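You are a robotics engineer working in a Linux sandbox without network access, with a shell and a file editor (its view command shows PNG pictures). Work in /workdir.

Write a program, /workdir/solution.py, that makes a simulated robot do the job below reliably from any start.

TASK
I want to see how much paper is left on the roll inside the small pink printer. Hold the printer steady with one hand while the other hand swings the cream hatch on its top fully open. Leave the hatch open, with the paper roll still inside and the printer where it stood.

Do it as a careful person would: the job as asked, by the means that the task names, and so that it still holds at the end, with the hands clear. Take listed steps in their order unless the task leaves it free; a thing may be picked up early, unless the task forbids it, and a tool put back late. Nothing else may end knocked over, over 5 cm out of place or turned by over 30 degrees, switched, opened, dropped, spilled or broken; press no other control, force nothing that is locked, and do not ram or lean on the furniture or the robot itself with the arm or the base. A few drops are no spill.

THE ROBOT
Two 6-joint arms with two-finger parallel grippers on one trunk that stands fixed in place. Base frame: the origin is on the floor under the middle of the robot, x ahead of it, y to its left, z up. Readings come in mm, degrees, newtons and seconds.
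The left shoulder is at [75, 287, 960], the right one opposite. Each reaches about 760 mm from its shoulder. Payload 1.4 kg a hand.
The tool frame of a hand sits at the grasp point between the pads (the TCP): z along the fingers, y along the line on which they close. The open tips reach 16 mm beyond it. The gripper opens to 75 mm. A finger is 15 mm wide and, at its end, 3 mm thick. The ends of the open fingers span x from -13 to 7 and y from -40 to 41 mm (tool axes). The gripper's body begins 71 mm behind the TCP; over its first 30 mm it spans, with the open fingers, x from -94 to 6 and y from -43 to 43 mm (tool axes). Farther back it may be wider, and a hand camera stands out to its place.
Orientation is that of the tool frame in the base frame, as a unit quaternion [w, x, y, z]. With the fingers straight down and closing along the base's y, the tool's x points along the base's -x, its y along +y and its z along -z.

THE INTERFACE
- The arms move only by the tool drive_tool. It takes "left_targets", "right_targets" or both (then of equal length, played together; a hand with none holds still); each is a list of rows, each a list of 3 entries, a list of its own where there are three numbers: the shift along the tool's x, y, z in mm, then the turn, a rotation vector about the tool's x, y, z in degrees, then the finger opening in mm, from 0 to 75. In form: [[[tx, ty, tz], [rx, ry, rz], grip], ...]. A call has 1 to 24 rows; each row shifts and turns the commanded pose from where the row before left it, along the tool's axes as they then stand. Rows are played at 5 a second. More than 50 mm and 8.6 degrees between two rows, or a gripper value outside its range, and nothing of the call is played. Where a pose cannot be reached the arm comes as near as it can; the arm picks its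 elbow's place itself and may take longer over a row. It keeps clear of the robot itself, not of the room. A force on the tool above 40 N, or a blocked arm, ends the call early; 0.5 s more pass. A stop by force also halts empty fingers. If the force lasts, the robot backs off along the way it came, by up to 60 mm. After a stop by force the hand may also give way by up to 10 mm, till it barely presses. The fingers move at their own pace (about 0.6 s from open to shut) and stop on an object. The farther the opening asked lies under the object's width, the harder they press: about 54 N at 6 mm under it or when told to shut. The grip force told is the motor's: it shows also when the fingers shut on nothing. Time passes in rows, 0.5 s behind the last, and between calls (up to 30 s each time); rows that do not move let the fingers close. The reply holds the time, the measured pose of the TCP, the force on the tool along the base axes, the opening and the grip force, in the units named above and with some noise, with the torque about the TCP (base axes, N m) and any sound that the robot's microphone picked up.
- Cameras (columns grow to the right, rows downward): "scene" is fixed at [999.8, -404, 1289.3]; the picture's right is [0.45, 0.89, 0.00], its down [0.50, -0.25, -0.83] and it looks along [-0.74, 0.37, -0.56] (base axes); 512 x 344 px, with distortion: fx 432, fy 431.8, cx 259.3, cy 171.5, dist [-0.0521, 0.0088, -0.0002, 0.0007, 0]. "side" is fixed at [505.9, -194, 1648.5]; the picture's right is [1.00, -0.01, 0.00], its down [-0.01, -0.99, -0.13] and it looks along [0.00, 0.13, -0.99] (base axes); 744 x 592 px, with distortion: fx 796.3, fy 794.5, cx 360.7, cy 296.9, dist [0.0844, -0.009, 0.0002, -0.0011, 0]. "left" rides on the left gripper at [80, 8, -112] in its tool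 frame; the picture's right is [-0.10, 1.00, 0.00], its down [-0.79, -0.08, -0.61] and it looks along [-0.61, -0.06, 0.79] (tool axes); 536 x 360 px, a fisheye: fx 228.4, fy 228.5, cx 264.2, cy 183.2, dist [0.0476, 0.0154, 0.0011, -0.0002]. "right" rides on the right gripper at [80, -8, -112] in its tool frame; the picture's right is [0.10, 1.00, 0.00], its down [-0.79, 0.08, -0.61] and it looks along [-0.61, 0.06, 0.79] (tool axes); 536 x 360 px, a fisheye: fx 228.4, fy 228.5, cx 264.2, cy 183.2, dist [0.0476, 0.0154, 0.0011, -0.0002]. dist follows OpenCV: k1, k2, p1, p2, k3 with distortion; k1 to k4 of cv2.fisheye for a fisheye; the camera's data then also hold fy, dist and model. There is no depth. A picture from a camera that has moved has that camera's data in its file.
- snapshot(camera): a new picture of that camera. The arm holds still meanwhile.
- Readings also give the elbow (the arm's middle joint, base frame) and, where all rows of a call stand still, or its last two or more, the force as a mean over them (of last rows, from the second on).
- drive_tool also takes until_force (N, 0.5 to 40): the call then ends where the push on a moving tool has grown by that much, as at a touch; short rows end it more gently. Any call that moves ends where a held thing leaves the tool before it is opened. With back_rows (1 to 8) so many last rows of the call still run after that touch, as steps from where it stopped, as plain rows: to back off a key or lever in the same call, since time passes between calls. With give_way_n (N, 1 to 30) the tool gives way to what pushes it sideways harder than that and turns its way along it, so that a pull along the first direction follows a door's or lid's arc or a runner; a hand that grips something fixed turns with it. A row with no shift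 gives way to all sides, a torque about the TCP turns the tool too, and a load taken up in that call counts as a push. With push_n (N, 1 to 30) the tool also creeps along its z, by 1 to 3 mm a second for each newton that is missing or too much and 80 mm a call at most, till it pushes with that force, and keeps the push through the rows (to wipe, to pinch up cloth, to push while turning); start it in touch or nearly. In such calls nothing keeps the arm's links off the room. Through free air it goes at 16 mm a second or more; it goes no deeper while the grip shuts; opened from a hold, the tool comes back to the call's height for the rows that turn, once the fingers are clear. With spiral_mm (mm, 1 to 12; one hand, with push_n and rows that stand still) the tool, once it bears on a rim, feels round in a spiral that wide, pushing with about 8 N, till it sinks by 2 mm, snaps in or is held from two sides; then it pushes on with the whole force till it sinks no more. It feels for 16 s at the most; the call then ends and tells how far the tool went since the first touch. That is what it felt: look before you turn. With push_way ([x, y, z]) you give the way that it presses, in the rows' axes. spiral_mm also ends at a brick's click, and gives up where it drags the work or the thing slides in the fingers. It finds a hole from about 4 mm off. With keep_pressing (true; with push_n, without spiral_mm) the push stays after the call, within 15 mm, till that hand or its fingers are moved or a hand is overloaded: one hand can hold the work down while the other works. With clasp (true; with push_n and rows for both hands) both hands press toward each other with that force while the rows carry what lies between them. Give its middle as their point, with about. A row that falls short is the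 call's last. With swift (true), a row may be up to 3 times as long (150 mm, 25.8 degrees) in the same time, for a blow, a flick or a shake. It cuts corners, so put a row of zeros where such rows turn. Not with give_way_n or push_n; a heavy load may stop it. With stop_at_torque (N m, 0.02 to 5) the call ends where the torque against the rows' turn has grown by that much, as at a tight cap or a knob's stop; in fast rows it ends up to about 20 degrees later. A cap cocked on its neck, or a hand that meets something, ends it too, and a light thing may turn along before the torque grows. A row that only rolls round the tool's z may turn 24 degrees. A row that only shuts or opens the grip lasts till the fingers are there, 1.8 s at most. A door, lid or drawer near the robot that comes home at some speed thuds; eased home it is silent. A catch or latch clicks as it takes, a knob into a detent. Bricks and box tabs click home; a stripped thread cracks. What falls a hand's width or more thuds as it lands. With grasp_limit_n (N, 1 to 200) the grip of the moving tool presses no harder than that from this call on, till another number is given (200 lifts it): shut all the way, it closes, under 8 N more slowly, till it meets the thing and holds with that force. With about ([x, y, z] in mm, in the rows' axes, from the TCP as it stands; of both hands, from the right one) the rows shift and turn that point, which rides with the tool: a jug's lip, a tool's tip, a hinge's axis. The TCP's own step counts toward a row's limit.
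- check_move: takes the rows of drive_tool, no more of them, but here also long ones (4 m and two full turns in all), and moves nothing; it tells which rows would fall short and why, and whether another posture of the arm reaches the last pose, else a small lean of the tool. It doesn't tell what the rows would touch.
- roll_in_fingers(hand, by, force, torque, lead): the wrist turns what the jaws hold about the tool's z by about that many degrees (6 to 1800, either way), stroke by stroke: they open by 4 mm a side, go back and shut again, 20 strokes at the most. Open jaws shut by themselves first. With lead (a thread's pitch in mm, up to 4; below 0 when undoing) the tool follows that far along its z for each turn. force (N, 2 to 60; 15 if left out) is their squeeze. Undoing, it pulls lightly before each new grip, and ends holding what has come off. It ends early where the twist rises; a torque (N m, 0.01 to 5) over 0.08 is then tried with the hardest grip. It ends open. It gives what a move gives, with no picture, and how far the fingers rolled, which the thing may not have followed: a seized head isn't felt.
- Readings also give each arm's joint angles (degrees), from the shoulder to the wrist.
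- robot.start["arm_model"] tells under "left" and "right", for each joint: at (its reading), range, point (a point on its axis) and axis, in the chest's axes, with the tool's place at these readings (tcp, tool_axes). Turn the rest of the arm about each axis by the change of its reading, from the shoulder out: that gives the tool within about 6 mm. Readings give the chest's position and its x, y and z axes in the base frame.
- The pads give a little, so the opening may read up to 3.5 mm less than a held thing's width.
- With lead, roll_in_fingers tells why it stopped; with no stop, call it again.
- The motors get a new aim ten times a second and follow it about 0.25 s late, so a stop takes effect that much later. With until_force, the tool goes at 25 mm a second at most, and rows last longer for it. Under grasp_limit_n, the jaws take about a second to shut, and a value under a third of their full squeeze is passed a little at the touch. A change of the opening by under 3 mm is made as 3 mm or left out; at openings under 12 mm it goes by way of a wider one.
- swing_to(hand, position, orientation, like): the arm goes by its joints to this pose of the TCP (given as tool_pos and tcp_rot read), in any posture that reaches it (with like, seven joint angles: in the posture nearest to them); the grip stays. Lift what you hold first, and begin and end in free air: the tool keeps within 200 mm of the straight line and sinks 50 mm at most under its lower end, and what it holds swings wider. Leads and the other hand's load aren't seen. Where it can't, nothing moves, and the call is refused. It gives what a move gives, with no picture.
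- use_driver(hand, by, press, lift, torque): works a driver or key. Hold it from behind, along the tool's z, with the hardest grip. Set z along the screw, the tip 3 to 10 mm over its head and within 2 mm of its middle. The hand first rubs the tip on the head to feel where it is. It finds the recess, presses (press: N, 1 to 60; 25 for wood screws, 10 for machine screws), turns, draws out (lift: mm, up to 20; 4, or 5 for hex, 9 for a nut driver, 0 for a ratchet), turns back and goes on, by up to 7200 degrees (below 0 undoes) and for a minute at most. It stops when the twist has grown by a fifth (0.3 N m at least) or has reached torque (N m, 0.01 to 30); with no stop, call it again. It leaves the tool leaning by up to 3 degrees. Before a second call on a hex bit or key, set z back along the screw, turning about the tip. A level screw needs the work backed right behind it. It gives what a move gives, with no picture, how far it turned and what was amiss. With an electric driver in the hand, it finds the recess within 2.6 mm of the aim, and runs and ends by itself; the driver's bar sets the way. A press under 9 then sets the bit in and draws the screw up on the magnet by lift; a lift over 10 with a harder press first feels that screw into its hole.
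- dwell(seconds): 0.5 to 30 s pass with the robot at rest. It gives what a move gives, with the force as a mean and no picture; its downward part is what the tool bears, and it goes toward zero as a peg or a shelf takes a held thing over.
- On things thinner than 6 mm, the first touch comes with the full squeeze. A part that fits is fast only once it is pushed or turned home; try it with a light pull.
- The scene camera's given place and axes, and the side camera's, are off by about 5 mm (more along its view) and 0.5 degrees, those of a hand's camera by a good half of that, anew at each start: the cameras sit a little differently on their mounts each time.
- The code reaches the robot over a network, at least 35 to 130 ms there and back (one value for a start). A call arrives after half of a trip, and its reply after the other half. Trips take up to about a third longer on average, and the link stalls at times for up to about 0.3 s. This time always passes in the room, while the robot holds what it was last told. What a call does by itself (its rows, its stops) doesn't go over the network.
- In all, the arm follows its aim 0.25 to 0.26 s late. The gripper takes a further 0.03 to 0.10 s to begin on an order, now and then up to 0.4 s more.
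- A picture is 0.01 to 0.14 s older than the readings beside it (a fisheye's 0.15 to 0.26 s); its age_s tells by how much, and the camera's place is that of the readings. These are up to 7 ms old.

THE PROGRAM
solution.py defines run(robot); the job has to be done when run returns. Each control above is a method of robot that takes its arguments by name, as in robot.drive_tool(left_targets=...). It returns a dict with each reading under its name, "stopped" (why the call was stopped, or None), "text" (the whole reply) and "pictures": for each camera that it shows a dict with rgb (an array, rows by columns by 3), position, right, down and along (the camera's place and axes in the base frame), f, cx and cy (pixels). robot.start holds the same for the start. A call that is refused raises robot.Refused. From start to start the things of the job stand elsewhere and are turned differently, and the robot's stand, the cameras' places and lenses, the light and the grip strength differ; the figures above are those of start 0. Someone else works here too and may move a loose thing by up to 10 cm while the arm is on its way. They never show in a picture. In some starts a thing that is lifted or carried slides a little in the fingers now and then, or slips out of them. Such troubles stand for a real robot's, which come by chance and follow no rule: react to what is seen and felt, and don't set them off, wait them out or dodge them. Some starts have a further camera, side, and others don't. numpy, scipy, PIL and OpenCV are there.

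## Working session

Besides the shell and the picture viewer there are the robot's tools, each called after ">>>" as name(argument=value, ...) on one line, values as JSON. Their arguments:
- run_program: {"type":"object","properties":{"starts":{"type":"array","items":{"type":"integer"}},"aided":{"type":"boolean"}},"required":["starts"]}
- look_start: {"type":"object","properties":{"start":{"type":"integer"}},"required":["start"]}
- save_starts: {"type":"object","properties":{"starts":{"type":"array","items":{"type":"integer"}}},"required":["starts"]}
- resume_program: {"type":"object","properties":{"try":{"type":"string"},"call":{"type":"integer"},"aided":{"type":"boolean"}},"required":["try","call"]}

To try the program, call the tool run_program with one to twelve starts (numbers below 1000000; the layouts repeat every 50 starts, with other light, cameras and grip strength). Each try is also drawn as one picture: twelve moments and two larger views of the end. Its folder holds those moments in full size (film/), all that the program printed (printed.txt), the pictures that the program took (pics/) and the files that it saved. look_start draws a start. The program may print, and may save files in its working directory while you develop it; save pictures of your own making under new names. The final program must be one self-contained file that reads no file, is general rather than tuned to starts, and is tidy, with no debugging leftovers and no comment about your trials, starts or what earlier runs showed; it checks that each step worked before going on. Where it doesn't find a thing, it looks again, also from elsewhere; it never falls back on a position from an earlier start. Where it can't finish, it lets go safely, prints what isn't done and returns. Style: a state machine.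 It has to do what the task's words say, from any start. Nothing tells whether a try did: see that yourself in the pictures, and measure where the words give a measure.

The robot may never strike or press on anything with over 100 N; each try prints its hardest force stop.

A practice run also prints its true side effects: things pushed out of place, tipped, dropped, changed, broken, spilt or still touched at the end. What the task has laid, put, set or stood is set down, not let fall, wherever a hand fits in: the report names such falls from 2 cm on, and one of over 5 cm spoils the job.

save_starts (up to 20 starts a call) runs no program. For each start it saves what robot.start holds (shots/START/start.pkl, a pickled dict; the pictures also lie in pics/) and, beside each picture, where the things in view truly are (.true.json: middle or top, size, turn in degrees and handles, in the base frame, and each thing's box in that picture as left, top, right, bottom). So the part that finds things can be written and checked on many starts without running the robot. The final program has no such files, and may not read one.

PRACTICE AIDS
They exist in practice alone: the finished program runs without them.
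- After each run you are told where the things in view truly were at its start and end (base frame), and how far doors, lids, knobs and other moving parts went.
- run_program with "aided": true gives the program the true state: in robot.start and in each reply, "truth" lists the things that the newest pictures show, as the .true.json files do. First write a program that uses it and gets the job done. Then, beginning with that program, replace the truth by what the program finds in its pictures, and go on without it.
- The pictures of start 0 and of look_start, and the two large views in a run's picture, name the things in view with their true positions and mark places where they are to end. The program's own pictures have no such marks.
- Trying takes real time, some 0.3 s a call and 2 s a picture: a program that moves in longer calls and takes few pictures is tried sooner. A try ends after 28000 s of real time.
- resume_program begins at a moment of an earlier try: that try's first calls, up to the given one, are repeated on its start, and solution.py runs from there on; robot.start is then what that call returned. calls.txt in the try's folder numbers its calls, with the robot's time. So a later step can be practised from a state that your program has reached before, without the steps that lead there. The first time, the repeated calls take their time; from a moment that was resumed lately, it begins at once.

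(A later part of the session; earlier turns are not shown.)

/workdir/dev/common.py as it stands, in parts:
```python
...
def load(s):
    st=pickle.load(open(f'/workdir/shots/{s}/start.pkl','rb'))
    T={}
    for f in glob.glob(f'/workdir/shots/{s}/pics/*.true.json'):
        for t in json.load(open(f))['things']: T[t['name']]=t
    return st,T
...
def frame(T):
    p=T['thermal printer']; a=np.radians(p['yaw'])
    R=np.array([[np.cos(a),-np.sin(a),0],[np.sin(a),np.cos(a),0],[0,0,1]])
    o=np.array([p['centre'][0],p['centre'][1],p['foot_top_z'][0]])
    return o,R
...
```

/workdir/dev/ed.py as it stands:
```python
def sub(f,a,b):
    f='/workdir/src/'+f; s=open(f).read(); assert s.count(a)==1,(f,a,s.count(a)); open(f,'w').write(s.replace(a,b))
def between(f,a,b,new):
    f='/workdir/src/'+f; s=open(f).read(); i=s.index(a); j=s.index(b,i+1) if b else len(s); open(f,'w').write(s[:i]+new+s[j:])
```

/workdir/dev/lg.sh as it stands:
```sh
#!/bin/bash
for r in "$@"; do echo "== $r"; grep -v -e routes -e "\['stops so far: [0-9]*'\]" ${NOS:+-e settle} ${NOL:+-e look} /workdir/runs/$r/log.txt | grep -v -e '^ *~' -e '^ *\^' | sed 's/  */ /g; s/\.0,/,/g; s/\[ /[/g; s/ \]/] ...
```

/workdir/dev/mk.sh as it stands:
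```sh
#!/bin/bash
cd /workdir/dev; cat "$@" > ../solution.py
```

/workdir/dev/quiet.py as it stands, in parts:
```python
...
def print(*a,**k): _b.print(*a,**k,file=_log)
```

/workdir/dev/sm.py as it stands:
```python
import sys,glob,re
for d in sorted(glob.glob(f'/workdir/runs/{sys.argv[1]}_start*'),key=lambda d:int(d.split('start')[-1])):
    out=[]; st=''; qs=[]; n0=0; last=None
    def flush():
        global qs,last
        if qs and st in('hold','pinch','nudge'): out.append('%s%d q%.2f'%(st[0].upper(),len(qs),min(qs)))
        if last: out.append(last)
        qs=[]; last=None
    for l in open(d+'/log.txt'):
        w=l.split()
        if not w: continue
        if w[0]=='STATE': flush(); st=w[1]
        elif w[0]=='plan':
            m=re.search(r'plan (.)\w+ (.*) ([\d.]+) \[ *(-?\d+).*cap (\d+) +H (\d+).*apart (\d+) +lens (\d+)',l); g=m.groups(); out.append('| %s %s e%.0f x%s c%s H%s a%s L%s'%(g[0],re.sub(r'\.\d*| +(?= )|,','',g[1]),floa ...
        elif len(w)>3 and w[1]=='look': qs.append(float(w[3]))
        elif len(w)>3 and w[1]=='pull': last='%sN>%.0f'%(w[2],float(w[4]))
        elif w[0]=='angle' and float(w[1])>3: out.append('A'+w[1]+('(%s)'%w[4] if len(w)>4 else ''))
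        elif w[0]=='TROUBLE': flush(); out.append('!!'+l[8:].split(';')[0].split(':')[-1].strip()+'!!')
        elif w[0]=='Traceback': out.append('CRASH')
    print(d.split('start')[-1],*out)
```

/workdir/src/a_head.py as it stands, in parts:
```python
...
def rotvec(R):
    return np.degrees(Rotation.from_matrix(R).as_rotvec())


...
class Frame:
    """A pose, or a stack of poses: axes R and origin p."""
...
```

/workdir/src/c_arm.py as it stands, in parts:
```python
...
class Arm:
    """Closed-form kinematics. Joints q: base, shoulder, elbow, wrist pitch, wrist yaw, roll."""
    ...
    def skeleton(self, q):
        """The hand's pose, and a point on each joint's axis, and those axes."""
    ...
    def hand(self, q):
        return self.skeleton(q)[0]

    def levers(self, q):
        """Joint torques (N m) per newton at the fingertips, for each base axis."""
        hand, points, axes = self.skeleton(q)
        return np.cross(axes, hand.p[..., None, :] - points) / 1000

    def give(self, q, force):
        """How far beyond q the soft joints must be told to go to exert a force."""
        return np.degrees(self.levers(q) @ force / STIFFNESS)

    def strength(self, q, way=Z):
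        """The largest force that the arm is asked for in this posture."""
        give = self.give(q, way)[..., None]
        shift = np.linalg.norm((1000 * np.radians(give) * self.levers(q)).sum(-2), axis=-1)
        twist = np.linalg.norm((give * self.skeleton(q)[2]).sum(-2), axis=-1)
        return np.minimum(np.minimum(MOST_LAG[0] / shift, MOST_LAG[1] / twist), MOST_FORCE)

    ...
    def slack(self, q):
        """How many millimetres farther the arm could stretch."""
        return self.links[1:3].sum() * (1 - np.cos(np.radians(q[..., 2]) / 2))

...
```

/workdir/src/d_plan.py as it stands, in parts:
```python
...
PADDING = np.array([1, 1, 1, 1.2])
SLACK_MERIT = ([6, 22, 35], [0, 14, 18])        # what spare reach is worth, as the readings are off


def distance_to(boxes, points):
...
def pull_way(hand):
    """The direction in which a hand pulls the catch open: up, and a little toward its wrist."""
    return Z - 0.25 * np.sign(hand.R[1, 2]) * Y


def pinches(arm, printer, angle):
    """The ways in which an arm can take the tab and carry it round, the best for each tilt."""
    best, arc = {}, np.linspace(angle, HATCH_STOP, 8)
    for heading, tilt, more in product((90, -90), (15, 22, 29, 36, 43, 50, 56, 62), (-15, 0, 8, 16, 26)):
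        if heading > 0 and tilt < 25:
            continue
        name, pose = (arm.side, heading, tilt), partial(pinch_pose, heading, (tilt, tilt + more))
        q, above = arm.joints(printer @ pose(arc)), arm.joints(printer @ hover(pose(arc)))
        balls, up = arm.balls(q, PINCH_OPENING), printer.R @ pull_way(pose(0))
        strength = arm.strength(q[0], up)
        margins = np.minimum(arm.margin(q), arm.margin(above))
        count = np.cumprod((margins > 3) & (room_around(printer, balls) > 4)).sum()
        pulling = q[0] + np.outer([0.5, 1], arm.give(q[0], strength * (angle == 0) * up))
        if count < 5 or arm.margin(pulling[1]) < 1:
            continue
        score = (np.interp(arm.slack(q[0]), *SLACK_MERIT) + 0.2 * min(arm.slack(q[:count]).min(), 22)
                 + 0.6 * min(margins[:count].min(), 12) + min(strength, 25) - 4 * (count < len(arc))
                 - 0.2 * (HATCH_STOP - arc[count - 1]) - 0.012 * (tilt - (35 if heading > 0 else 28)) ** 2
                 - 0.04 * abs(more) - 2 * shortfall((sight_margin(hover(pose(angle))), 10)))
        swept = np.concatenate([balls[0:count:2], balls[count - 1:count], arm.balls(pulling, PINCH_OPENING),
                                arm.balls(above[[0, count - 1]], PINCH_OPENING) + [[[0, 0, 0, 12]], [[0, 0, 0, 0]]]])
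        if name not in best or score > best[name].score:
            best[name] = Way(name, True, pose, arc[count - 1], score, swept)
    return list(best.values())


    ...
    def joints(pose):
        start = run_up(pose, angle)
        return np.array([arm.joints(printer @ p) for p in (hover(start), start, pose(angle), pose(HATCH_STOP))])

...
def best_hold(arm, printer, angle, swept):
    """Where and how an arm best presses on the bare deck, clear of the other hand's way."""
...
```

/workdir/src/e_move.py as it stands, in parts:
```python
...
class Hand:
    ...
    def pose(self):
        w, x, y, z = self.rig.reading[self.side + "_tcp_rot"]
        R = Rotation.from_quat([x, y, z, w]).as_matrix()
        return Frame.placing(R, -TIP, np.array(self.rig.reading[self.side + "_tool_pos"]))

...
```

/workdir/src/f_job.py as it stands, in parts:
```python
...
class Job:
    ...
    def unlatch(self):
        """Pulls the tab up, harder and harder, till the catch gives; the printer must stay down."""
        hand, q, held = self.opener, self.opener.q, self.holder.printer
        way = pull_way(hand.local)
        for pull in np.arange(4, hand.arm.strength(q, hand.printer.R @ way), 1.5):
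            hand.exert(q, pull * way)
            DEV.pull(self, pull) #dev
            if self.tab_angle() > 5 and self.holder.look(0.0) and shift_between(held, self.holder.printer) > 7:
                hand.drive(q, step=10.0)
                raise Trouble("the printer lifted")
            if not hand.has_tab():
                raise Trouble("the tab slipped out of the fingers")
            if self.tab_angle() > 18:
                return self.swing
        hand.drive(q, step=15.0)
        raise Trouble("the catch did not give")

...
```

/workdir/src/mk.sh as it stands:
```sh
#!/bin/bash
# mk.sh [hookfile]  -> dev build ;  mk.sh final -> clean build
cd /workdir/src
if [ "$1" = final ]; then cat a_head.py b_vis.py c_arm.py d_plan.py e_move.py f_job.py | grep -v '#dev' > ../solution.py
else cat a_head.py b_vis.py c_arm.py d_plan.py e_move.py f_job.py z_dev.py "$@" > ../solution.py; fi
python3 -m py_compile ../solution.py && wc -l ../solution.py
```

```bash
cd /workdir/dev; cat > tways.py <<'EOF'
import sys,time,os
from common import load,frame
for f in ('a_head','c_arm','d_plan','z_dev'): exec(open(f'/workdir/src/{f}.py').read())
st,_=load(0); arms=[Arm(st,h) for h in ('left','right')]
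for s in map(int,sys.argv[1:]):
    o,P=frame(load(s)[1]); pr=Frame(P,o); print('layout',s,o.round(),rotvec(P)[2].round())
    for arm,other in permutations(arms):
        for w in sorted(pinches(arm,pr,0),key=lambda w:-w.score)[:7]:
            q=arm.joints(pr@w.pose(0)); up=P@pull_way(w.pose(0)); give=arm.give(q,up)[...,None]
            shift = np.linalg.norm((1000 * np.radians(give) * arm.levers(q)).sum(-2), axis=-1); twist = np.linalg.norm((give * arm.skeleton(q)[2]).sum(-2), axis=-1)
            h,sc=best_hold(other,pr,0,w.swept)
            if np.isfinite(sc): print('  ',arm.side[0],*w.pose.args,int(w.end),'slack %d Spos %.0f Srot %.0f score %.0f + %.0f = %.0f'%(arm.slack(q),208/shift,35.5/twist,w.score,sc,w.score+sc))
EOF
(OMP_NUM_THREADS=1 python3 tways.py 1 3 4 9 > /tmp/p1.txt &  OMP_NUM_THREADS=1 python3 tways.py 16 18 26 33 > /tmp/p2.txt; wait); cat /tmp/p1.txt /tmp/p2.txt; NOS=1 NOL=1 ./lg.sh 016_start16 | grep pull | head -9;  NOS=1 NOL=1 ./lg.sh 016_start9 | grep pull | head -4
```

```text
layout 1 [568. -89. 750.] -169.0
   l 90 (62, 78) 90 slack 32 Spos 22 Srot 25 score 34 + 96 = 130
   l 90 (56, 82) 75 slack 16 Spos 23 Srot 27 score 26 + 97 = 123
layout 3 [609.  58. 750.] 105.0
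   l -90 (36, 36) 105 slack 31 Spos 34 Srot 43 score 53 + 97 = 150
   l -90 (43, 43) 105 slack 53 Spos 30 Srot 36 score 52 + 97 = 148
   l -90 (50, 50) 105 slack 75 Spos 28 Srot 32 score 49 + 97 = 146
   l -90 (56, 56) 105 slack 92 Spos 27 Srot 29 score 45 + 97 = 142
   l -90 (62, 62) 105 slack 107 Spos 26 Srot 27 score 41 + 95 = 136
   r -90 (43, 43) 105 slack 31 Spos 25 Srot 32 score 51 + 110 = 161
   r -90 (50, 50) 105 slack 57 Spos 23 Srot 27 score 47 + 110 = 157
   r -90 (56, 56) 105 slack 77 Spos 21 Srot 25 score 41 + 110 = 151
   r -90 (62, 62) 105 slack 95 Spos 20 Srot 23 score 36 + 110 = 146
layout 4 [586. -92. 750.] 9.0
   l -90 (56, 56) 105 slack 22 Spos 24 Srot 29 score 41 + 116 = 157
   l -90 (62, 62) 105 slack 37 Spos 24 Srot 27 score 39 + 116 = 156
layout 9 [550. 109. 750.] -21.0
   r 90 (56, 72) 90 slack 37 Spos 21 Srot 25 score 37 + 92 = 129
   r 90 (62, 70) 105 slack 55 Spos 20 Srot 23 score 35 + 91 = 126
   r 90 (50, 76) 90 slack 18 Spos 22 Srot 28 score 34 + 93 = 126
layout 16 [590. 126. 750.] 99.0
   l -90 (29, 29) 105 slack 62 Spos 42 Srot 55 score 55 + 95 = 150
   l -90 (22, 22) 105 slack 35 Spos 48 Srot 74 score 54 + 95 = 149
   l -90 (36, 36) 105 slack 89 Spos 36 Srot 43 score 54 + 96 = 149
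   l -90 (43, 43) 105 slack 115 Spos 32 Srot 36 score 52 + 96 = 148
   l -90 (50, 50) 105 slack 140 Spos 29 Srot 31 score 49 + 96 = 145
   l -90 (56, 56) 105 slack 159 Spos 27 Srot 28 score 45 + 96 = 141
   l -90 (62, 62) 105 slack 176 Spos 26 Srot 26 score 41 + 96 = 137
   r -90 (56, 56) 105 slack 34 Spos 21 Srot 26 score 42 + 114 = 156
   r -90 (50, 50) 105 slack 16 Spos 23 Srot 28 score 36 + 114 = 150
   r -90 (62, 62) 105 slack 51 Spos 20 Srot 24 score 36 + 114 = 150
layout 18 [612.  81. 750.] -112.0
   l 90 (43, 59) 105 slack 51 Spos 25 Srot 31 score 53 + 97 = 150
   l 90 (36, 62) 105 slack 22 Spos 29 Srot 38 score 50 + 100 = 149
   l 90 (50, 58) 105 slack 79 Spos 23 Srot 27 score 49 + 94 = 144
   l 90 (56, 64) 105 slack 101 Spos 21 Srot 24 score 45 + 92 = 137
   l 90 (62, 62) 105 slack 119 Spos 20 Srot 22 score 40 + 90 = 130
layout 26 [541. -76. 750.] -101.0
   l 90 (50, 66) 105 slack 48 Spos 23 Srot 28 score 50 + 107 = 157
   l 90 (43, 69) 105 slack 23 Spos 26 Srot 32 score 49 + 111 = 160
   l 90 (56, 64) 105 slack 68 Spos 22 Srot 26 score 46 + 103 = 149
   l 90 (62, 70) 105 slack 85 Spos 21 Srot 24 score 41 + 99 = 140
   r 90 (36, 44) 105 slack 68 Spos 35 Srot 43 score 54 + 100 = 154
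   r 90 (43, 43) 105 slack 92 Spos 32 Srot 36 score 54 + 98 = 152
   r 90 (29, 45) 105 slack 43 Spos 40 Srot 54 score 54 + 100 = 154
   r 90 (50, 50) 105 slack 115 Spos 29 Srot 32 score 52 + 97 = 149
   r 90 (56, 56) 105 slack 134 Spos 27 Srot 29 score 49 + 95 = 145
   r 90 (62, 62) 105 slack 150 Spos 26 Srot 27 score 46 + 94 = 140
layout 33 [592. -92. 750.] 39.0
   l -90 (43, 43) 105 slack 29 Spos 25 Srot 31 score 50 + 96 = 146
   l -90 (50, 50) 105 slack 55 Spos 22 Srot 27 score 46 + 96 = 142
   l -90 (56, 56) 105 slack 76 Spos 21 Srot 24 score 41 + 95 = 136
   l -90 (62, 62) 105 slack 94 Spos 20 Srot 23 score 35 + 99 = 134
 #41 pull 13.0 ang 4.2 r 59.9 x 3.2 F [0. 2. 12.] w 27.1 | H [1. 2. -25.] lid 0.2 d [0 0 1] 0 0
 #43 pull 14.5 ang 5.0 r 60.3 x 3.5 F [0. 3. 13.] w 27.1 | H [1. 2. -25.] lid 0.2 d [0 0 1] 0 0
 #45 pull 16.0 ang 5.4 r 60.6 x 3.5 F [0. 3. 15.] w 27.1 | H [1. 2. -25.] lid 0.2 d [0 0 1] 0 0
 #48 pull 17.5 ang 5.8 r 60.7 x 3.7 F [0. 4. 16.] w 27.1 | H [1. 2. -25.] lid 0.3 d [0 0 1] 0 0
 #51 pull 19.0 ang 6.8 r 61.2 x 3.7 F [0. 4. 17.] w 27.1 | H [1. 2. -25.] lid 0.4 d [0 0 1] 0 0
 #54 pull 20.5 ang 7.6 r 61.6 x 3.9 F [0. 5. 19.] w 27.1 | H [1. 2. -25.] lid 0.8 d [0 0 1] 0 0
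 #57 pull 22.0 ang 33.9 r 67.9 x 3.9 F [4. -4. 12.] w 27.1 | H [1. 2. -26.] lid 30.4 d [0 1 2] 0 2
 #61 pull -4.0 ang 55.1 r 60.3 x 3.1 F [-0. 5. 3.] w 27.1 | H [1. 2. -25.] lid 53.1 d [0 0 0] 0 0
 #63 pull -4.0 ang 77.2 r 60.2 x 3.3 F [-0. 5. 1.] w 27.1 | H [1. 2. -25.] lid 74.5 d [0 0 0] 0 0
 #40 pull 13.0 ang 5.1 r 59.9 x 5.3 F [-0. -3. 12.] w 27.4 | H [-2. 0. -17.] lid 0.2 d [0 0 1] 0 0
 #43 pull 14.5 ang 56.0 r 68.7 x 5.7 F [0. -3. 8.] w 27.0 | H [-0. 1. -18.] lid 54.2 d [0 -1 2] -1 2
 #47 pull -4.0 ang 79.6 r 65.0 x 3.8 F [-0. 4. 1.] w 27.4 | H [-3. 0. -16.] lid 78.9 d [1 -2 1] -2 0
```

```bash
cd /workdir/dev; cat > /tmp/e1.py <<'EOF'
from ed import *
sub('d_plan.py','''+ min(strength, 25) - 4 * (count < len(arc))''','''+ np.interp(strength, *STRENGTH_MERIT) - 4 * (count < len(arc))''')
sub('d_plan.py','''as the readings are off
''','''as the readings are off
STRENGTH_MERIT = ([14, 26, 30], [0, 24, 25])
''')
sub('f_job.py','''np.arange(4, hand.arm.strength(q, hand.printer.R @ way), 1.5)''','''np.arange(4, hand.arm.strength(q, hand.printer.R @ way) + 3, 1.5)''')
EOF
PYTHONPATH=. python3 /tmp/e1.py; cd ../src; ./mk.sh x3.py
```

```text
1292 ../solution.py
```

>>> run_program(starts=[0,2,3,5,6,10,12,13,65,66], aided=true)

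```text
start 0: the program ran to its end; ended at 171 s after 191 calls; force stops 0; side effects: none; picture: runs/017_start0/film.png
truly, at the start (base frame, mm): thermal printer middle [576.0, -91.0, 778.0], turned -111.0 degrees; thermal printer lid middle [629.0, -112.0, 805.0], turned to -0.0 degrees (shut 0.0, open 105.0); thermal printer power switch middle [553.0, -103.0, 805.0], slid to 0.0 (shut 0.0, open 10.0); print key middle [562.0, -86.0, 802.0], slid to -0.0 (shut 0.0, open 2.0); thermal printer design dial middle [574.0, -60.0, 807.0], turned to -0.0 degrees (shut -45.0, open 45.0)
truly, at the end (base frame, mm): thermal printer middle [576.0, -91.0, 778.0], turned -111.0 degrees; thermal printer lid middle [665.0, -124.0, 831.0], turned to 105.0 degrees (shut 0.0, open 105.0); thermal printer power switch middle [554.0, -103.0, 805.0], slid to 0.0 (shut 0.0, open 10.0); print key middle [562.0, -86.0, 802.0], slid to -0.0 (shut 0.0, open 2.0); thermal printer design dial middle [574.0, -60.0, 807.0], turned to 0.0 degrees (shut -45.0, open 45.0); paper roll middle [626.0, -110.0, 779.0], turned -111.0 degrees
truly, parts that move: thermal printer lid turns from 0 (shut) to 105 (open) degrees: -0 at the start, -0 to 105 on the way, 105 at the end; thermal printer power switch slides from 0 (shut) to 10 (open) mm: 0 at the start, 0 to 0 on the way, 0 at the end; print key slides from 0 (shut) to 2 (open) mm: -0 at the start, -0 to -0 on the way, -0 at the end; thermal printer design dial turns from -45 (shut) to 45 (open) degrees: -0 at the start, -0 to -0 on the way, 0 at the end; october page turns from 0 (shut) to 178 (open) degrees: -0 at the start, -0 to -0 on the way, -0 at the end; blank page turns from 0 (shut) to 178 (open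) degrees: -0 at the start, -0 to -0 on the way, -0 at the end; tracker page turns from 0 (shut) to 124 (open) degrees: -0.3 at the start, -0.3 to -0.3 on the way, -0.3 at the end
Step pinch failed: the right fingers did not come down at their place.
Done: the hatch is fully open, the roll is inside and the printer is where it stood.

start 2: the program ran to its end; ended at 241 s after 207 calls; force stops 2, the hardest at 102 N; side effects: none; picture: runs/017_start2/film.png
truly, at the start (base frame, mm): thermal printer middle [517.0, -67.0, 778.0], turned -135.0 degrees; thermal printer lid middle [557.0, -108.0, 805.0], turned to -0.0 degrees (shut 0.0, open 105.0); thermal printer power switch middle [492.0, -69.0, 805.0], slid to 0.0 (shut 0.0, open 10.0); print key middle [507.0, -57.0, 802.0], slid to -0.0 (shut 0.0, open 2.0); thermal printer design dial middle [528.0, -38.0, 807.0], turned to -0.0 degrees (shut -45.0, open 45.0)
truly, at the end (base frame, mm): thermal printer middle [516.0, -66.0, 778.0], turned -134.0 degrees; thermal printer lid middle [585.0, -132.0, 831.0], turned to 105.0 degrees (shut 0.0, open 105.0); thermal printer power switch middle [491.0, -68.0, 805.0], slid to 0.0 (shut 0.0, open 10.0); print key middle [505.0, -55.0, 802.0], slid to -0.0 (shut 0.0, open 2.0); paper roll middle [556.0, -102.0, 779.0], turned -134.0 degrees; thermal printer design dial middle [526.0, -36.0, 807.0], turned to 0.0 degrees (shut -45.0, open 45.0)
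truly, parts that move: thermal printer lid turns from 0 (shut) to 105 (open) degrees: -0 at the start, -0 to 105 on the way, 105 at the end; thermal printer power switch slides from 0 (shut) to 10 (open) mm: 0 at the start, 0 to 0 on the way, 0 at the end; print key slides from 0 (shut) to 2 (open) mm: -0 at the start, -0 to -0 on the way, -0 at the end; thermal printer design dial turns from -45 (shut) to 45 (open) degrees: -0 at the start, -0 to -0 on the way, 0 at the end; october page turns from 0 (shut) to 178 (open) degrees: -0 at the start, -0 to -0 on the way, -0 at the end; blank page turns from 0 (shut) to 178 (open) degrees: -0 at the start, -0 to -0 on the way, -0 at the end
Step pinch failed: the right arm does not reach.
Step withdraw failed: a move of the right arm ended early: stopped in row 11 (left hand): the force on the tool passed its limit at 102 N (the readings are from after the stop); the commanded pose is now the measured one.
Step withdraw failed: a move of the right arm ended early: stopped in row 3 (right hand): the arm was blocked; the commanded pose is now the measured one.
Step pinch failed: the right arm does not reach.
Step withdraw failed: a move of the right arm ended early: stopped in row 7 (left hand): the force on the tool passed its limit at 40 N (the readings are from after the stop); the commanded pose is now the measured one.
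Step withdraw failed: a move of the right arm ended early: stopped in row 7 (right hand): the arm was blocked; the commanded pose is now the measured one.
Step withdraw failed: a move of the right arm ended early: stopped in row 10 (right hand): the arm was blocked; the commanded pose is now the measured one.
Done: the hatch is fully open, the roll is inside and the printer is where it stood.

start 3: the program ran to its end; ended at 82 s after 78 calls; force stops 0; side effects: none; picture: runs/017_start3/film.png
truly, at the start (base frame, mm): thermal printer middle [609.0, 58.0, 778.0], turned 105.0 degrees; thermal printer lid middle [554.0, 43.0, 805.0], turned to -0.0 degrees (shut 0.0, open 105.0); thermal printer power switch middle [621.0, 81.0, 805.0], slid to 0.0 (shut 0.0, open 10.0); print key middle [624.0, 62.0, 802.0], slid to -0.0 (shut 0.0, open 2.0); thermal printer design dial middle [629.0, 34.0, 807.0], turned to -0.0 degrees (shut -45.0, open 45.0)
truly, at the end (base frame, mm): thermal printer middle [610.0, 58.0, 778.0], turned 106.0 degrees; thermal printer lid middle [518.0, 33.0, 831.0], turned to 105.0 degrees (shut 0.0, open 105.0); paper roll middle [558.0, 44.0, 779.0], turned 105.0 degrees; thermal printer power switch middle [621.0, 81.0, 805.0], slid to 0.0 (shut 0.0, open 10.0); print key middle [625.0, 62.0, 802.0], slid to -0.0 (shut 0.0, open 2.0)
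truly, parts that move: thermal printer lid turns from 0 (shut) to 105 (open) degrees: -0 at the start, -0 to 105 on the way, 105 at the end; thermal printer power switch slides from 0 (shut) to 10 (open) mm: 0 at the start, 0 to 0 on the way, 0 at the end; print key slides from 0 (shut) to 2 (open) mm: -0 at the start, -0 to -0 on the way, -0 at the end; thermal printer design dial turns from -45 (shut) to 45 (open) degrees: -0 at the start, -0 to -0 on the way, 0 at the end; october page turns from 0 (shut) to 178 (open) degrees: -0 at the start, -0 to -0 on the way, -0 at the end; blank page turns from 0 (shut) to 178 (open) degrees: -0 at the start, -0 to -0 on the way, -0 at the end
Done: the hatch is fully open, the roll is inside and the printer is where it stood.

start 5: the program ran to its end; ended at 74 s after 79 calls; force stops 0; side effects: none; picture: runs/017_start5/film.png
truly, at the start (base frame, mm): thermal printer middle [599.0, 35.0, 778.0], turned 125.0 degrees; thermal printer lid middle [552.0, 2.0, 805.0], turned to -0.0 degrees (shut 0.0, open 105.0); thermal printer power switch middle [602.0, 60.0, 805.0], slid to 0.0 (shut 0.0, open 10.0); print key middle [611.0, 44.0, 802.0], slid to -0.0 (shut 0.0, open 2.0); thermal printer design dial middle [626.0, 19.0, 807.0], turned to -0.0 degrees (shut -45.0, open 45.0)
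truly, at the end (base frame, mm): thermal printer middle [599.0, 35.0, 778.0], turned 125.0 degrees; thermal printer lid middle [521.0, -20.0, 831.0], turned to 105.0 degrees (shut 0.0, open 105.0); thermal printer power switch middle [602.0, 60.0, 805.0], slid to 0.0 (shut 0.0, open 10.0); print key middle [611.0, 43.0, 802.0], slid to -0.0 (shut 0.0, open 2.0); paper roll middle [555.0, 4.0, 779.0], turned 125.0 degrees
truly, parts that move: thermal printer lid turns from 0 (shut) to 105 (open) degrees: -0 at the start, -0 to 105 on the way, 105 at the end; thermal printer power switch slides from 0 (shut) to 10 (open) mm: 0 at the start, 0 to 0 on the way, 0 at the end; print key slides from 0 (shut) to 2 (open) mm: -0 at the start, -0 to -0 on the way, -0 at the end; thermal printer design dial turns from -45 (shut) to 45 (open) degrees: -0 at the start, -0 to -0 on the way, -0 at the end; october page turns from 0 (shut) to 178 (open) degrees: -0 at the start, -0 to -0 on the way, -0 at the end; blank page turns from 0 (shut) to 178 (open) degrees: -0 at the start, -0 to -0 on the way, -0 at the end; tracker page turns from 0 (shut) to 124 (open) degrees: -0.3 at the start, -0.3 to -0.3 on the way, -0.3 at the end
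Done: the hatch is fully open, the roll is inside and the printer is where it stood.

start 6: the program ran to its end; ended at 101 s after 109 calls; force stops 0; side effects: none; picture: runs/017_start6/film.png
truly, at the start (base frame, mm): thermal printer middle [506.0, -47.0, 778.0], turned 166.0 degrees; thermal printer lid middle [492.0, -102.0, 805.0], turned to -0.0 degrees (shut 0.0, open 105.0); thermal printer power switch middle [492.0, -26.0, 805.0], slid to 0.0 (shut 0.0, open 10.0); print key middle [510.0, -32.0, 802.0], slid to -0.0 (shut 0.0, open 2.0); thermal printer design dial middle [536.0, -41.0, 807.0], turned to -0.0 degrees (shut -45.0, open 45.0)
truly, at the end (base frame, mm): thermal printer middle [507.0, -47.0, 778.0], turned 166.0 degrees; thermal printer lid middle [484.0, -139.0, 831.0], turned to 105.0 degrees (shut 0.0, open 105.0); paper roll middle [494.0, -99.0, 779.0], turned 166.0 degrees; thermal printer power switch middle [493.0, -26.0, 805.0], slid to 0.0 (shut 0.0, open 10.0); print key middle [511.0, -32.0, 802.0], slid to -0.0 (shut 0.0, open 2.0); thermal printer design dial middle [537.0, -41.0, 807.0], turned to -0.0 degrees (shut -45.0, open 45.0)
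truly, parts that move: thermal printer lid turns from 0 (shut) to 105 (open) degrees: -0 at the start, -0 to 105 on the way, 105 at the end; thermal printer power switch slides from 0 (shut) to 10 (open) mm: 0 at the start, 0 to 0 on the way, 0 at the end; print key slides from 0 (shut) to 2 (open) mm: -0 at the start, -0 to -0 on the way, -0 at the end; thermal printer design dial turns from -45 (shut) to 45 (open) degrees: -0 at the start, -0 to -0 on the way, -0 at the end; october page turns from 0 (shut) to 178 (open) degrees: -0 at the start, -0 to -0 on the way, -0 at the end; blank page turns from 0 (shut) to 178 (open) degrees: -0 at the start, -0 to -0 on the way, -0 at the end
Done: the hatch is fully open, the roll is inside and the printer is where it stood.

start 10: the program ran to its end; ended at 74 s after 79 calls; force stops 0; side effects: none; picture: runs/017_start10/film.png
truly, at the start (base frame, mm): thermal printer middle [460.0, 44.0, 778.0], turned -138.0 degrees; thermal printer lid middle [498.0, 2.0, 805.0], turned to -0.0 degrees (shut 0.0, open 105.0); thermal printer power switch middle [435.0, 43.0, 805.0], slid to 0.0 (shut 0.0, open 10.0); print key middle [450.0, 55.0, 802.0], slid to -0.0 (shut 0.0, open 2.0); thermal printer design dial middle [472.0, 72.0, 807.0], turned to 0.0 degrees (shut -45.0, open 45.0)
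truly, at the end (base frame, mm): thermal printer middle [460.0, 44.0, 778.0], turned -138.0 degrees; thermal printer lid middle [524.0, -26.0, 831.0], turned to 105.0 degrees (shut 0.0, open 105.0); thermal printer design dial middle [472.0, 72.0, 807.0], turned to 0.0 degrees (shut -45.0, open 45.0); print key middle [450.0, 55.0, 802.0], slid to -0.0 (shut 0.0, open 2.0); thermal printer power switch middle [435.0, 44.0, 805.0], slid to 0.0 (shut 0.0, open 10.0); paper roll middle [496.0, 4.0, 779.0], turned -138.0 degrees
truly, parts that move: thermal printer lid turns from 0 (shut) to 105 (open) degrees: -0 at the start, -0 to 105 on the way, 105 at the end; thermal printer power switch slides from 0 (shut) to 10 (open) mm: 0 at the start, 0 to 0 on the way, 0 at the end; print key slides from 0 (shut) to 2 (open) mm: -0 at the start, -0 to -0 on the way, -0 at the end; thermal printer design dial turns from -45 (shut) to 45 (open) degrees: 0 at the start, 0 to 0 on the way, 0 at the end; october page turns from 0 (shut) to 178 (open) degrees: -0 at the start, -0 to -0 on the way, -0 at the end; blank page turns from 0 (shut) to 178 (open) degrees: -0 at the start, -0 to -0 on the way, -0 at the end
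Done: the hatch is fully open, the roll is inside and the printer is where it stood.

start 12: the program ran to its end; ended at 82 s after 75 calls; force stops 0; side effects: none; picture: runs/017_start12/film.png
truly, at the start (base frame, mm): thermal printer middle [531.0, 58.0, 778.0], turned 118.0 degrees; thermal printer lid middle [481.0, 31.0, 805.0], turned to -0.0 degrees (shut 0.0, open 105.0); thermal printer power switch middle [537.0, 83.0, 805.0], slid to 0.0 (shut 0.0, open 10.0); print key middle [544.0, 65.0, 802.0], slid to -0.0 (shut 0.0, open 2.0); thermal printer design dial middle [555.0, 40.0, 807.0], turned to -0.0 degrees (shut -45.0, open 45.0)
truly, at the end (base frame, mm): thermal printer middle [531.0, 58.0, 778.0], turned 118.0 degrees; thermal printer lid middle [447.0, 13.0, 831.0], turned to 105.0 degrees (shut 0.0, open 105.0); thermal printer power switch middle [537.0, 83.0, 805.0], slid to 0.0 (shut 0.0, open 10.0); print key middle [544.0, 65.0, 802.0], slid to -0.0 (shut 0.0, open 2.0); paper roll middle [483.0, 33.0, 779.0], turned 118.0 degrees; thermal printer design dial middle [555.0, 40.0, 807.0], turned to -0.0 degrees (shut -45.0, open 45.0)
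truly, parts that move: thermal printer lid turns from 0 (shut) to 105 (open) degrees: -0 at the start, -0 to 105 on the way, 105 at the end; thermal printer power switch slides from 0 (shut) to 10 (open) mm: 0 at the start, 0 to 0 on the way, 0 at the end; print key slides from 0 (shut) to 2 (open) mm: -0 at the start, -0 to -0 on the way, -0 at the end; thermal printer design dial turns from -45 (shut) to 45 (open) degrees: -0 at the start, -0 to -0 on the way, -0 at the end; october page turns from 0 (shut) to 178 (open) degrees: -0 at the start, -0 to -0 on the way, -0 at the end; blank page turns from 0 (shut) to 178 (open) degrees: -0 at the start, -0 to -0 on the way, -0 at the end
Done: the hatch is fully open, the roll is inside and the printer is where it stood.

start 13: the program ran to its end; ended at 80 s after 84 calls; force stops 0; side effects: none; picture: runs/017_start13/film.png
truly, at the start (base frame, mm): thermal printer middle [593.0, -103.0, 778.0], turned 140.0 degrees; thermal printer lid middle [556.0, -146.0, 805.0], turned to -0.0 degrees (shut 0.0, open 105.0); thermal printer power switch middle [589.0, -77.0, 805.0], slid to 0.0 (shut 0.0, open 10.0); print key middle [603.0, -91.0, 802.0], slid to -0.0 (shut 0.0, open 2.0); thermal printer design dial middle [623.0, -111.0, 807.0], turned to -0.0 degrees (shut -45.0, open 45.0)
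truly, at the end (base frame, mm): thermal printer middle [599.0, -101.0, 778.0], turned 142.0 degrees; thermal printer lid middle [541.0, -176.0, 831.0], turned to 105.0 degrees (shut 0.0, open 105.0); paper roll middle [564.0, -145.0, 779.0], turned 142.0 degrees; thermal printer power switch middle [594.0, -76.0, 805.0], slid to 0.0 (shut 0.0, open 10.0); print key middle [608.0, -89.0, 802.0], slid to -0.0 (shut 0.0, open 2.0); thermal printer design dial middle [629.0, -108.0, 807.0], turned to 0.0 degrees (shut -45.0, open 45.0)
truly, parts that move: thermal printer lid turns from 0 (shut) to 105 (open) degrees: -0 at the start, -0 to 105 on the way, 105 at the end; thermal printer power switch slides from 0 (shut) to 10 (open) mm: 0 at the start, 0 to 0 on the way, 0 at the end; print key slides from 0 (shut) to 2 (open) mm: -0 at the start, -0 to -0 on the way, -0 at the end; thermal printer design dial turns from -45 (shut) to 45 (open) degrees: -0 at the start, -0 to -0 on the way, 0 at the end; october page turns from 0 (shut) to 178 (open) degrees: -0 at the start, -0 to -0 on the way, -0 at the end
Done: the hatch is fully open, the roll is inside and the printer is where it stood.

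start 65: the program ran to its end; ended at 76 s after 70 calls; force stops 0; side effects: none; picture: runs/017_start65/film.png
truly, at the start (base frame, mm): thermal printer middle [591.0, 69.0, 778.0], turned -53.0 degrees; thermal printer lid middle [636.0, 104.0, 805.0], turned to -0.0 degrees (shut 0.0, open 105.0); thermal printer design dial middle [563.0, 83.0, 807.0], turned to -0.0 degrees (shut -45.0, open 45.0); print key middle [579.0, 60.0, 802.0], slid to -0.0 (shut 0.0, open 2.0); thermal printer power switch middle [589.0, 44.0, 805.0], slid to 0.0 (shut 0.0, open 10.0)
truly, at the end (base frame, mm): thermal printer middle [591.0, 69.0, 778.0], turned -53.0 degrees; thermal printer lid middle [667.0, 127.0, 831.0], turned to 105.0 degrees (shut 0.0, open 105.0); thermal printer design dial middle [564.0, 83.0, 807.0], turned to 0.0 degrees (shut -45.0, open 45.0); print key middle [579.0, 60.0, 802.0], slid to -0.0 (shut 0.0, open 2.0); thermal printer power switch middle [589.0, 44.0, 805.0], slid to 0.0 (shut 0.0, open 10.0); paper roll middle [634.0, 101.0, 779.0], turned -53.0 degrees
truly, parts that move: thermal printer lid turns from 0 (shut) to 105 (open) degrees: -0 at the start, -0 to 105 on the way, 105 at the end; thermal printer design dial turns from -45 (shut) to 45 (open) degrees: -0 at the start, -0 to -0 on the way, 0 at the end; print key slides from 0 (shut) to 2 (open) mm: -0 at the start, -0 to -0 on the way, -0 at the end; thermal printer power switch slides from 0 (shut) to 10 (open) mm: 0 at the start, 0 to 0 on the way, 0 at the end; october page turns from 0 (shut) to 178 (open) degrees: -0 at the start, -0 to -0 on the way, -0 at the end; blank page turns from 0 (shut) to 178 (open) degrees: -0 at the start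, -0 to -0 on the way, -0 at the end
Done: the hatch is fully open, the roll is inside and the printer is where it stood.

start 66: the program ran to its end; ended at 81 s after 84 calls; force stops 0; side effects: none; picture: runs/017_start66/film.png
truly, at the start (base frame, mm): thermal printer middle [590.0, 126.0, 778.0], turned 99.0 degrees; thermal printer lid middle [533.0, 117.0, 805.0], turned to -0.0 degrees (shut 0.0, open 105.0); thermal printer power switch middle [604.0, 148.0, 805.0], slid to 0.0 (shut 0.0, open 10.0); print key middle [605.0, 129.0, 802.0], slid to -0.0 (shut 0.0, open 2.0); thermal printer design dial middle [607.0, 101.0, 807.0], turned to -0.0 degrees (shut -45.0, open 45.0)
truly, at the end (base frame, mm): thermal printer middle [590.0, 127.0, 778.0], turned 98.0 degrees; thermal printer lid middle [496.0, 113.0, 831.0], turned to 105.0 degrees (shut 0.0, open 105.0); paper roll middle [537.0, 119.0, 779.0], turned 98.0 degrees; thermal printer power switch middle [604.0, 148.0, 805.0], slid to 0.0 (shut 0.0, open 10.0); print key middle [605.0, 129.0, 802.0], slid to -0.0 (shut 0.0, open 2.0); thermal printer design dial middle [607.0, 101.0, 807.0], turned to 0.0 degrees (shut -45.0, open 45.0)
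truly, parts that move: thermal printer lid turns from 0 (shut) to 105 (open) degrees: -0 at the start, -0 to 105 on the way, 105 at the end; thermal printer power switch slides from 0 (shut) to 10 (open) mm: 0 at the start, 0 to 0 on the way, 0 at the end; print key slides from 0 (shut) to 2 (open) mm: -0 at the start, -0 to -0 on the way, -0 at the end; thermal printer design dial turns from -45 (shut) to 45 (open) degrees: -0 at the start, -0 to -0 on the way, 0 at the end; october page turns from 0 (shut) to 178 (open) degrees: -0 at the start, -0 to -0 on the way, -0 at the end; blank page turns from 0 (shut) to 178 (open) degrees: -0 at the start, -0 to -0 on the way, -0 at the end
Not confirmed: the hatch is open, but no camera shows the roll inside.
```

```bash
cd /workdir; python3 dev/sm.py 017; dev/lg.sh 017_start2 | head -120
```

```text
0 | r 90 (36 52) e105 x-33 c16 H23 a8 L95 H6 q0.69 P11 q0.82 !!the right fingers did not come down at their place!! | r 90 (43 51) e105 x-34 c15 H23 a7 L97 H6 q0.70 P10 q0.73 19.0N>53 -9.0N>110 A105.0(105.0)
2 | r 90 (36 52) e105 x27 c20 H29 a7 L93 H6 q0.75 P4 q0.75 !!the right arm does not reach!! !!the force on the tool passed its limit at 102 N (the readings are from after the stop)!! !!the arm was blocked!! | r 90 (29 55) e105 x27 c20 H29 a8 L91 H8 q0.73 P2 q0.89 !!the right arm does not reach!! !!the force on the tool passed its limit at 40 N (the readings are from after the stop)!! !!the arm was blocked!! | r 90 (43 43) e105 x27 c20 H29 a6 L90 H8 q0.73 P5 q0.81 19.0N>46 !!the arm was blocked!! A47.5(49.3) | r [ 0 129 27 -60] e105 x-39 c14 H27 a15 L109 H8 q0.73 N3 q0.75 A105.0(105.0)
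3 | r -90 (43 43) e105 x26 c20 H29 a6 L94 H6 q0.86 P5 q0.75 19.0N>30 -9.0N>110 A105.0(105.0)
5 | r -90 (36 36) e105 x25 c20 H28 a7 L88 H6 q0.69 P5 q0.88 20.5N>25 -9.0N>110 A105.0(105.0)
6 | r -90 (50 50) e105 x9 c22 H23 a11 L114 H8 q0.58 P7 q0.56 22.0N>30 -9.0N>108 A105.0(105.0)
10 | l 90 (29 37) e105 x26 c17 H19 a7 L103 H6 q0.76 P5 q0.80 20.5N>49 -9.0N>105 A105.0(105.0)
12 | r -90 (36 36) e105 x27 c20 H30 a6 L92 H6 q0.64 P5 q0.89 16.0N>18 -9.0N>113 A105.0(105.0)
13 | r -90 (43 43) e105 x19 c19 H20 a6 L93 H6 q0.61 P5 q0.75 23.5N>35 -9.0N>108 A105.0(105.0)
65 | l 90 (56 64) e105 x-39 c13 H22 a9 L80 H6 q0.64 P5 q0.61 14.5N>39 -9.0N>110 A105.0(105.0)
66 | l -90 (29 29) e105 x-37 c14 H21 a12 L114 H6 q0.68 P5 q0.87 22.0N>32 -9.0N>108 A105.0(105.0)
== 017_start2
STATE withdraw
STATE survey
 sight scene 0.84 [531.5 -86.6 808.4] [-0.3 -0.1 -135.8]
 sight side 0.95 [536. -81. 794.6] [-0.2 0.7 -134.7]
 sight left 0.93 [549.5 -93.3 826.2] [1.3 -3.7 -133.9]
 sight right 0.91 [504.7 -85.5 760.4] [-8.2 3.4 -133.6]
 angle 0.8 False lid -0.0 d [0 0 0] 0 0
STATE choose
 plan right 90 (36, 52) 105.0 [27. 5. 147. 70. 86.] cap 20 H 29 clear 8 room 22 slack 41 margin 24 apart 7 lens 93
STATE hold
 #8 look l 0.88 d [-1. 10. 0.3] 5 toe [52.8 -20.3 117.3]
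 #10 look l 0.77 d [-1.3 -1.7 -0.5] 0 toe [38.6 -3.7 92.]
 #12 look l 0.81 d [-1.3 -1.2 0.1] 0 toe [33.8 -1.9 74.1]
 settle [-0.8 0.5 0.9] [0.5 -0. 0.] [0.2 0.4 0.4 -1.5 -0.6 0.8]
 #14 look l 0.76 d [-1. 0.1 1.3] 0 toe [24.6 2.8 60.]
 settle [0.4 2.3 1.3] [0.5 -0. -0.2] [0.2 0.4 0.4 -0.5 -0.5 0.3]
 settle [0.2 -0.5 -1.1] [-0.4 -0. -0.1] [0.2 0.4 0.4 -0.8 -0.3 0.3]
 #17 look l 0.78 d [0.5 -0.9 -0.4] 0 toe [24.1 2.7 53.5]
 #19 look l 0.75 d [-0.2 -0.3 1.2] 2 toe [24. 2.8 53.1]
STATE pinch
 #21 look r 0.89 d [7.3 17.3 -9.] 8 toe [9.5 -14.2 137.3]
 #23 look r 0.88 d [12.3 -3. -15.6] 4 toe [-6.9 15.2 105.9]
 #25 look r 0.75 d [-21.9 4.7 22.2] 4 toe [19.9 13.2 61.3]
 settle [5.7 -1.1 -15.3] [-0.6 -2.5 0.] [-0.3 -0.7 0.6 -1.3 0.2 -0.4]
 settle [-4. 1.9 -2.1] [0.2 0.7 0.] [-0.2 -1. 0.7 -0.2 0.1 -0.2]
 settle [-1.2 0.9 -1.2] [0. 0.2 -0.] [-0.1 -1.3 1. -0. 0.1 -0.2]
 #29 look r 0.84 d [-7.2 1.6 2.2] 0 toe [6. 23.3 54.1]
TROUBLE the right arm does not reach
STATE withdraw
 !! #32 ['the left forearm leant on something, up to 13 N', 'stopped in row 11 (left hand): the force on the tool passed its limit at 102 N (the readings are from after the stop); the commanded pose i
TROUBLE a move of the right arm ended early: stopped in row 11 (left hand): the force on the tool passed its limit at 102 N (the readings are from after the stop); the commanded pose is now the measur
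STATE withdraw
 !! #33 ['stopped in row 3 (right hand): the arm was blocked; the commanded pose is now the measured one']
TROUBLE a move of the right arm ended early: stopped in row 3 (right hand): the arm was blocked; the commanded pose is now the measured one
STATE withdraw
STATE survey
 sight scene 0.81 [531.3 -85.9 808.4] [-0.8 -0.4 -135.4]
 sight side 0.93 [535.9 -80.5 794.2] [-0.3 0.7 -134.5]
 sight left 0.91 [550.2 -92.9 824.3] [1. -3.6 -133.7]
 sight right 0.89 [503.2 -84.6 760.3] [-9.1 3.8 -133.7]
 angle 0.2 False lid -0.0 d [0 0 0] 0 0
STATE choose
 plan right 90 (29, 55) 105.0 [27. 4. 148. 70. 83.] cap 20 H 29 clear 8 room 24 slack 35 margin 23 apart 8 lens 91
STATE hold
 #45 look l 0.85 d [-0.5 10. -0.5] 5 toe [51.2 -23.2 116.7]
 #47 look l 0.78 d [-1.4 -1.6 -0.7] 0 toe [38.3 -6.3 90.6]
 #49 look l 0.79 d [-1.8 -0.9 0.7] 0 toe [33.2 -2.8 73.5]
 settle [0.2 1. 2.] [-0.1 0.1 0.1] [0.2 0.8 -0.2 -1.1 -0.4 0.4]
 #51 look l 0.80 d [-0.7 -0.3 -0.1] 0 toe [25.9 3.4 62.3]
 settle [0.9 2. 3.] [0.6 -0.1 0.1] [0.2 0.7 0.6 -1.3 -0.6 0.7]
 settle [0.8 2.4 1.3] [0.7 0.1 -0.2] [0.2 0.7 0.5 -0.1 -0.7 0.1]
 settle [0.3 1.9 0.6] [0.6 0.1 -0.2] [0.2 0.7 0.3 1.1 -0.8 -0.4]
 settle [0.2 1.8 0.5] [0.6 0.2 -0.1] [0.2 0.5 0.4 2.2 -1. -0.9]
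 #56 look l 0.73 d [-0.1 -0.8 0.4] 0 toe [25.3 4.9 54.5]
 settle [0.3 -0.7 -4.8] [-0.2 -0. 0.] [0.3 -0.2 0.8 2.1 -1. -0.7]
 settle [-0.9 -2.3 -4.8] [-0.8 0.1 0.1] [0.3 -0.7 1. 1.4 -0.9 -0.5]
 settle [-1. -3.4 -4.] [-0.9 -0.1 0.2] [0.2 -0.8 0.7 0.5 -0.7 0.]
 settle [-1.5 -3.4 -4.3] [-1.3 0.3 -0.1] [0.2 -0.9 0. 0.2 -0.6 -0.3]
 settle [-1.4 -2.8 -3.7] [-0.7 0. 0.1] [0.1 -0.9 -0.6 0. -0.4 -0.2]
 #62 look l 0.73 d [0. 0.4 2.] 0 toe [23.6 -1. 54.7]
 settle [1.1 3.9 7.8] [1. -0.4 -0.3] [0.1 -0. -0.7 0.6 -0.1 -0.5]
 settle [1.1 3.7 7.6] [0.9 -0.5 -0.] [0. 0.6 -0.1 0.1 0.1 -0.2]
 settle [-0. 1.1 1.8] [0. -0.2 -0.1] [-0.1 0.8 0.2 -0.2 0.4 -0.2]
 settle [0.3 0.3 -0.3] [-0.3 -0.1 -0.] [-0.1 0.5 0.8 -1.1 0.5 0.]
 #67 look l 0.76 d [1.1 -0.3 -1.2] 0 toe [24.3 2.9 55.1]
 #69 look l 0.76 d [-0.6 0.1 2.4] 1 toe [24.7 2.6 53.4]
STATE pinch
 #71 look r 0.96 d [21.7 14.9 -16.9] 10 toe [-9.5 -10.2 156.9]
 #73 look r 0.89 d [-4.5 -2.3 -4.3] 2 toe [3.8 16.7 95.2]
TROUBLE the right arm does not reach
STATE withdraw
 !! #76 ['the left forearm leant on something, up to 17 N', 'stopped in row 7 (left hand): the force on the tool passed its limit at 40 N (the readings are from after the stop); the commanded pose is 
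TROUBLE a move of the right arm ended early: stopped in row 7 (left hand): the force on the tool passed its limit at 40 N (the readings are from after the stop); the commanded pose is now the measured
STATE withdraw
 !! #77 ['the left forearm leant on something, up to 7 N', 'stopped in row 7 (right hand): the arm was blocked; the commanded pose is now the measured one']
TROUBLE a move of the right arm ended early: stopped in row 7 (right hand): the arm was blocked; the commanded pose is now the measured one
STATE withdraw
STATE survey
 sight scene 0.81 [531.1 -85.9 808.3] [-0.7 -0.4 -135.3]
 sight side 0.93 [535.6 -80.5 794.6] [-0.1 0.7 -134.4]
 sight left 0.92 [550.9 -92. 824.5] [0.7 -3.9 -133.6]
 sight right 0.88 [503.9 -84.4 760.4] [-8.9 3.6 -133.6]
 angle 0.7 False lid -0.0 d [0 0 0] 0 0
STATE choose
 plan right 90 (43, 43) 105.0 [27. 3. 148. 70. 83.] cap 20 H 29 clear 8 room 24 slack 36 margin 23 apart 6 lens 90
STATE hold
 #89 look l 0.85 d [-0.5 9.2 -0.8] 5 toe [52.4 -20.1 117.3]
 #91 look l 0.80 d [-1.1 -0.5 0.1] 0 toe [39.9 -5.2 92.]
 #93 look l 0.80 d [-1.4 -1. 0.1] 1 toe [34. -2.6 76.7]
 settle [0.1 1.6 1.3] [0.7 -0.1 -0.1] [0.2 1. -0.3 -0.4 -0.5 0.4]
 #95 look l 0.77 d [0.5 1.2 2.7] 1 toe [24.8 2.4 59.2]
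 settle [-1.2 1.1 -0.6] [0. -0.2 0.] [0. 0.8 0.2 -0.6 -0.3 0.4]
 #97 look l 0.73 d [-1.2 -1.4 -1.5] 0 toe [25.1 4.3 55.1]
 settle [0.2 2. -5.5] [0.5 -0.2 -0.1] [0. -0.3 0.9 0.3 -0.2 0.3]
 settle [0.6 0.2 -4.5] [-0.1 0. -0.3] [0.1 -0.8 0.9 1.1 -0.1 -0.]
 settle [-1.1 -2.2 -4.7] [-0.9 0.2 -0.1] [0.1 -1.1 0.5 1.1 0. -0.3]
 settle [-1.1 -3. -2.5] [-1.2 0. 0.1] [-0. -1.2 0.6 -0.4 0.3 0.1]
 settle [-0.6 -1.7 -1.9] [-0.5 0. 0.] [-0. -1.2 0.4 -0.8 0.4 0.2]
 #103 look l 0.76 d [0.3 -0.7 1.2] 0 toe [24.2 0.8 57.2]
 settle [0. 0.4 3.1] [0.3 -0.1 -0.2] [-0.1 -0.4 -0.7 0.2 0.6 -0.2]
 settle [1.3 4.1 8.6] [1.1 -0.4 -0.1] [-0.1 0.3 -0.2 0.1 0.7 -0.2]
 settle [1.6 2.6 7.3] [0.9 -0.3 0.] [-0.1 1.1 -0.1 -0. 0.7 0.1]
 settle [-1.1 0. -0.3] [0.2 0.2 0.1] [-0.1 1. -0.2 0.5 0.5 -0.1]
 #108 look l 0.74 d [-0.1 -0.2 -1.3] 0 toe [24.2 2.1 55.1]
 #110 look l 0.78 d [-0.5 -0.1 2.6] 2 toe [24.4 2. 53.3]
STATE pinch
 #112 look r 0.89 d [6.5 19.7 -7.9] 7 toe [5.6 -16.7 133.5]
 #114 look r 0.88 d [-5.2 0.3 2.9] 0 toe [3.3 13.5 93.7]
 #116 look r 0.87 d [-1.9 -0. -0.2] 1 toe [1.5 19.2 76.6]
 settle [0.1 -0.8 -0.1] [-0.1 -0.3 0.] [-0.2 0.9 -0.3 -0.1 0.2 -0.4]
 #118 look r 0.82 d [-4.5 0.6 1.3] 0 toe [4.6 23.4 56.1]
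 settle [1.2 -0.6 2.1] [-0.1 -0.3 -0.1] [-0.2 0.7 0.5 -1.2 0.2 -0.6]
 settle [0.7 -0.1 1.7] [0.1 -0.2 0.3] [-0.3 1. 0.4 -1.2 0.3 -0.2]
 settle [0.8 -0.1 1.3] [0.1 -0.2 0.3] [-0.3 1.3 -0. -1.1 0.4 0.1]
 #122 look r 0.81 d [-0.5 0.1 0.5] 0 toe [1.4 24.7 52.3]
STATE unlatch
 #131 pull 13.0 ang 1.2 r 61.5 x -3.2 F [0. -3. 12.] w 27.2 | H [-1. -1. -26.] lid 0.2 d [-1 0 1] 0 0
 #133 pull 14.5 ang 1.4 r 61.6 x -3.5 F [0. -3. 14.] w 27.2 | H [-1. -1. -26.] lid 0.2 d [-1 0 1] 0 0
 #135 pull 16.0 ang 1.9 r 61.4 x -4.2 F [0. -4. 15.] w 27.2 | H [-1. -1. -26.] lid 0.3 d [-1 0 1] 0 0
```

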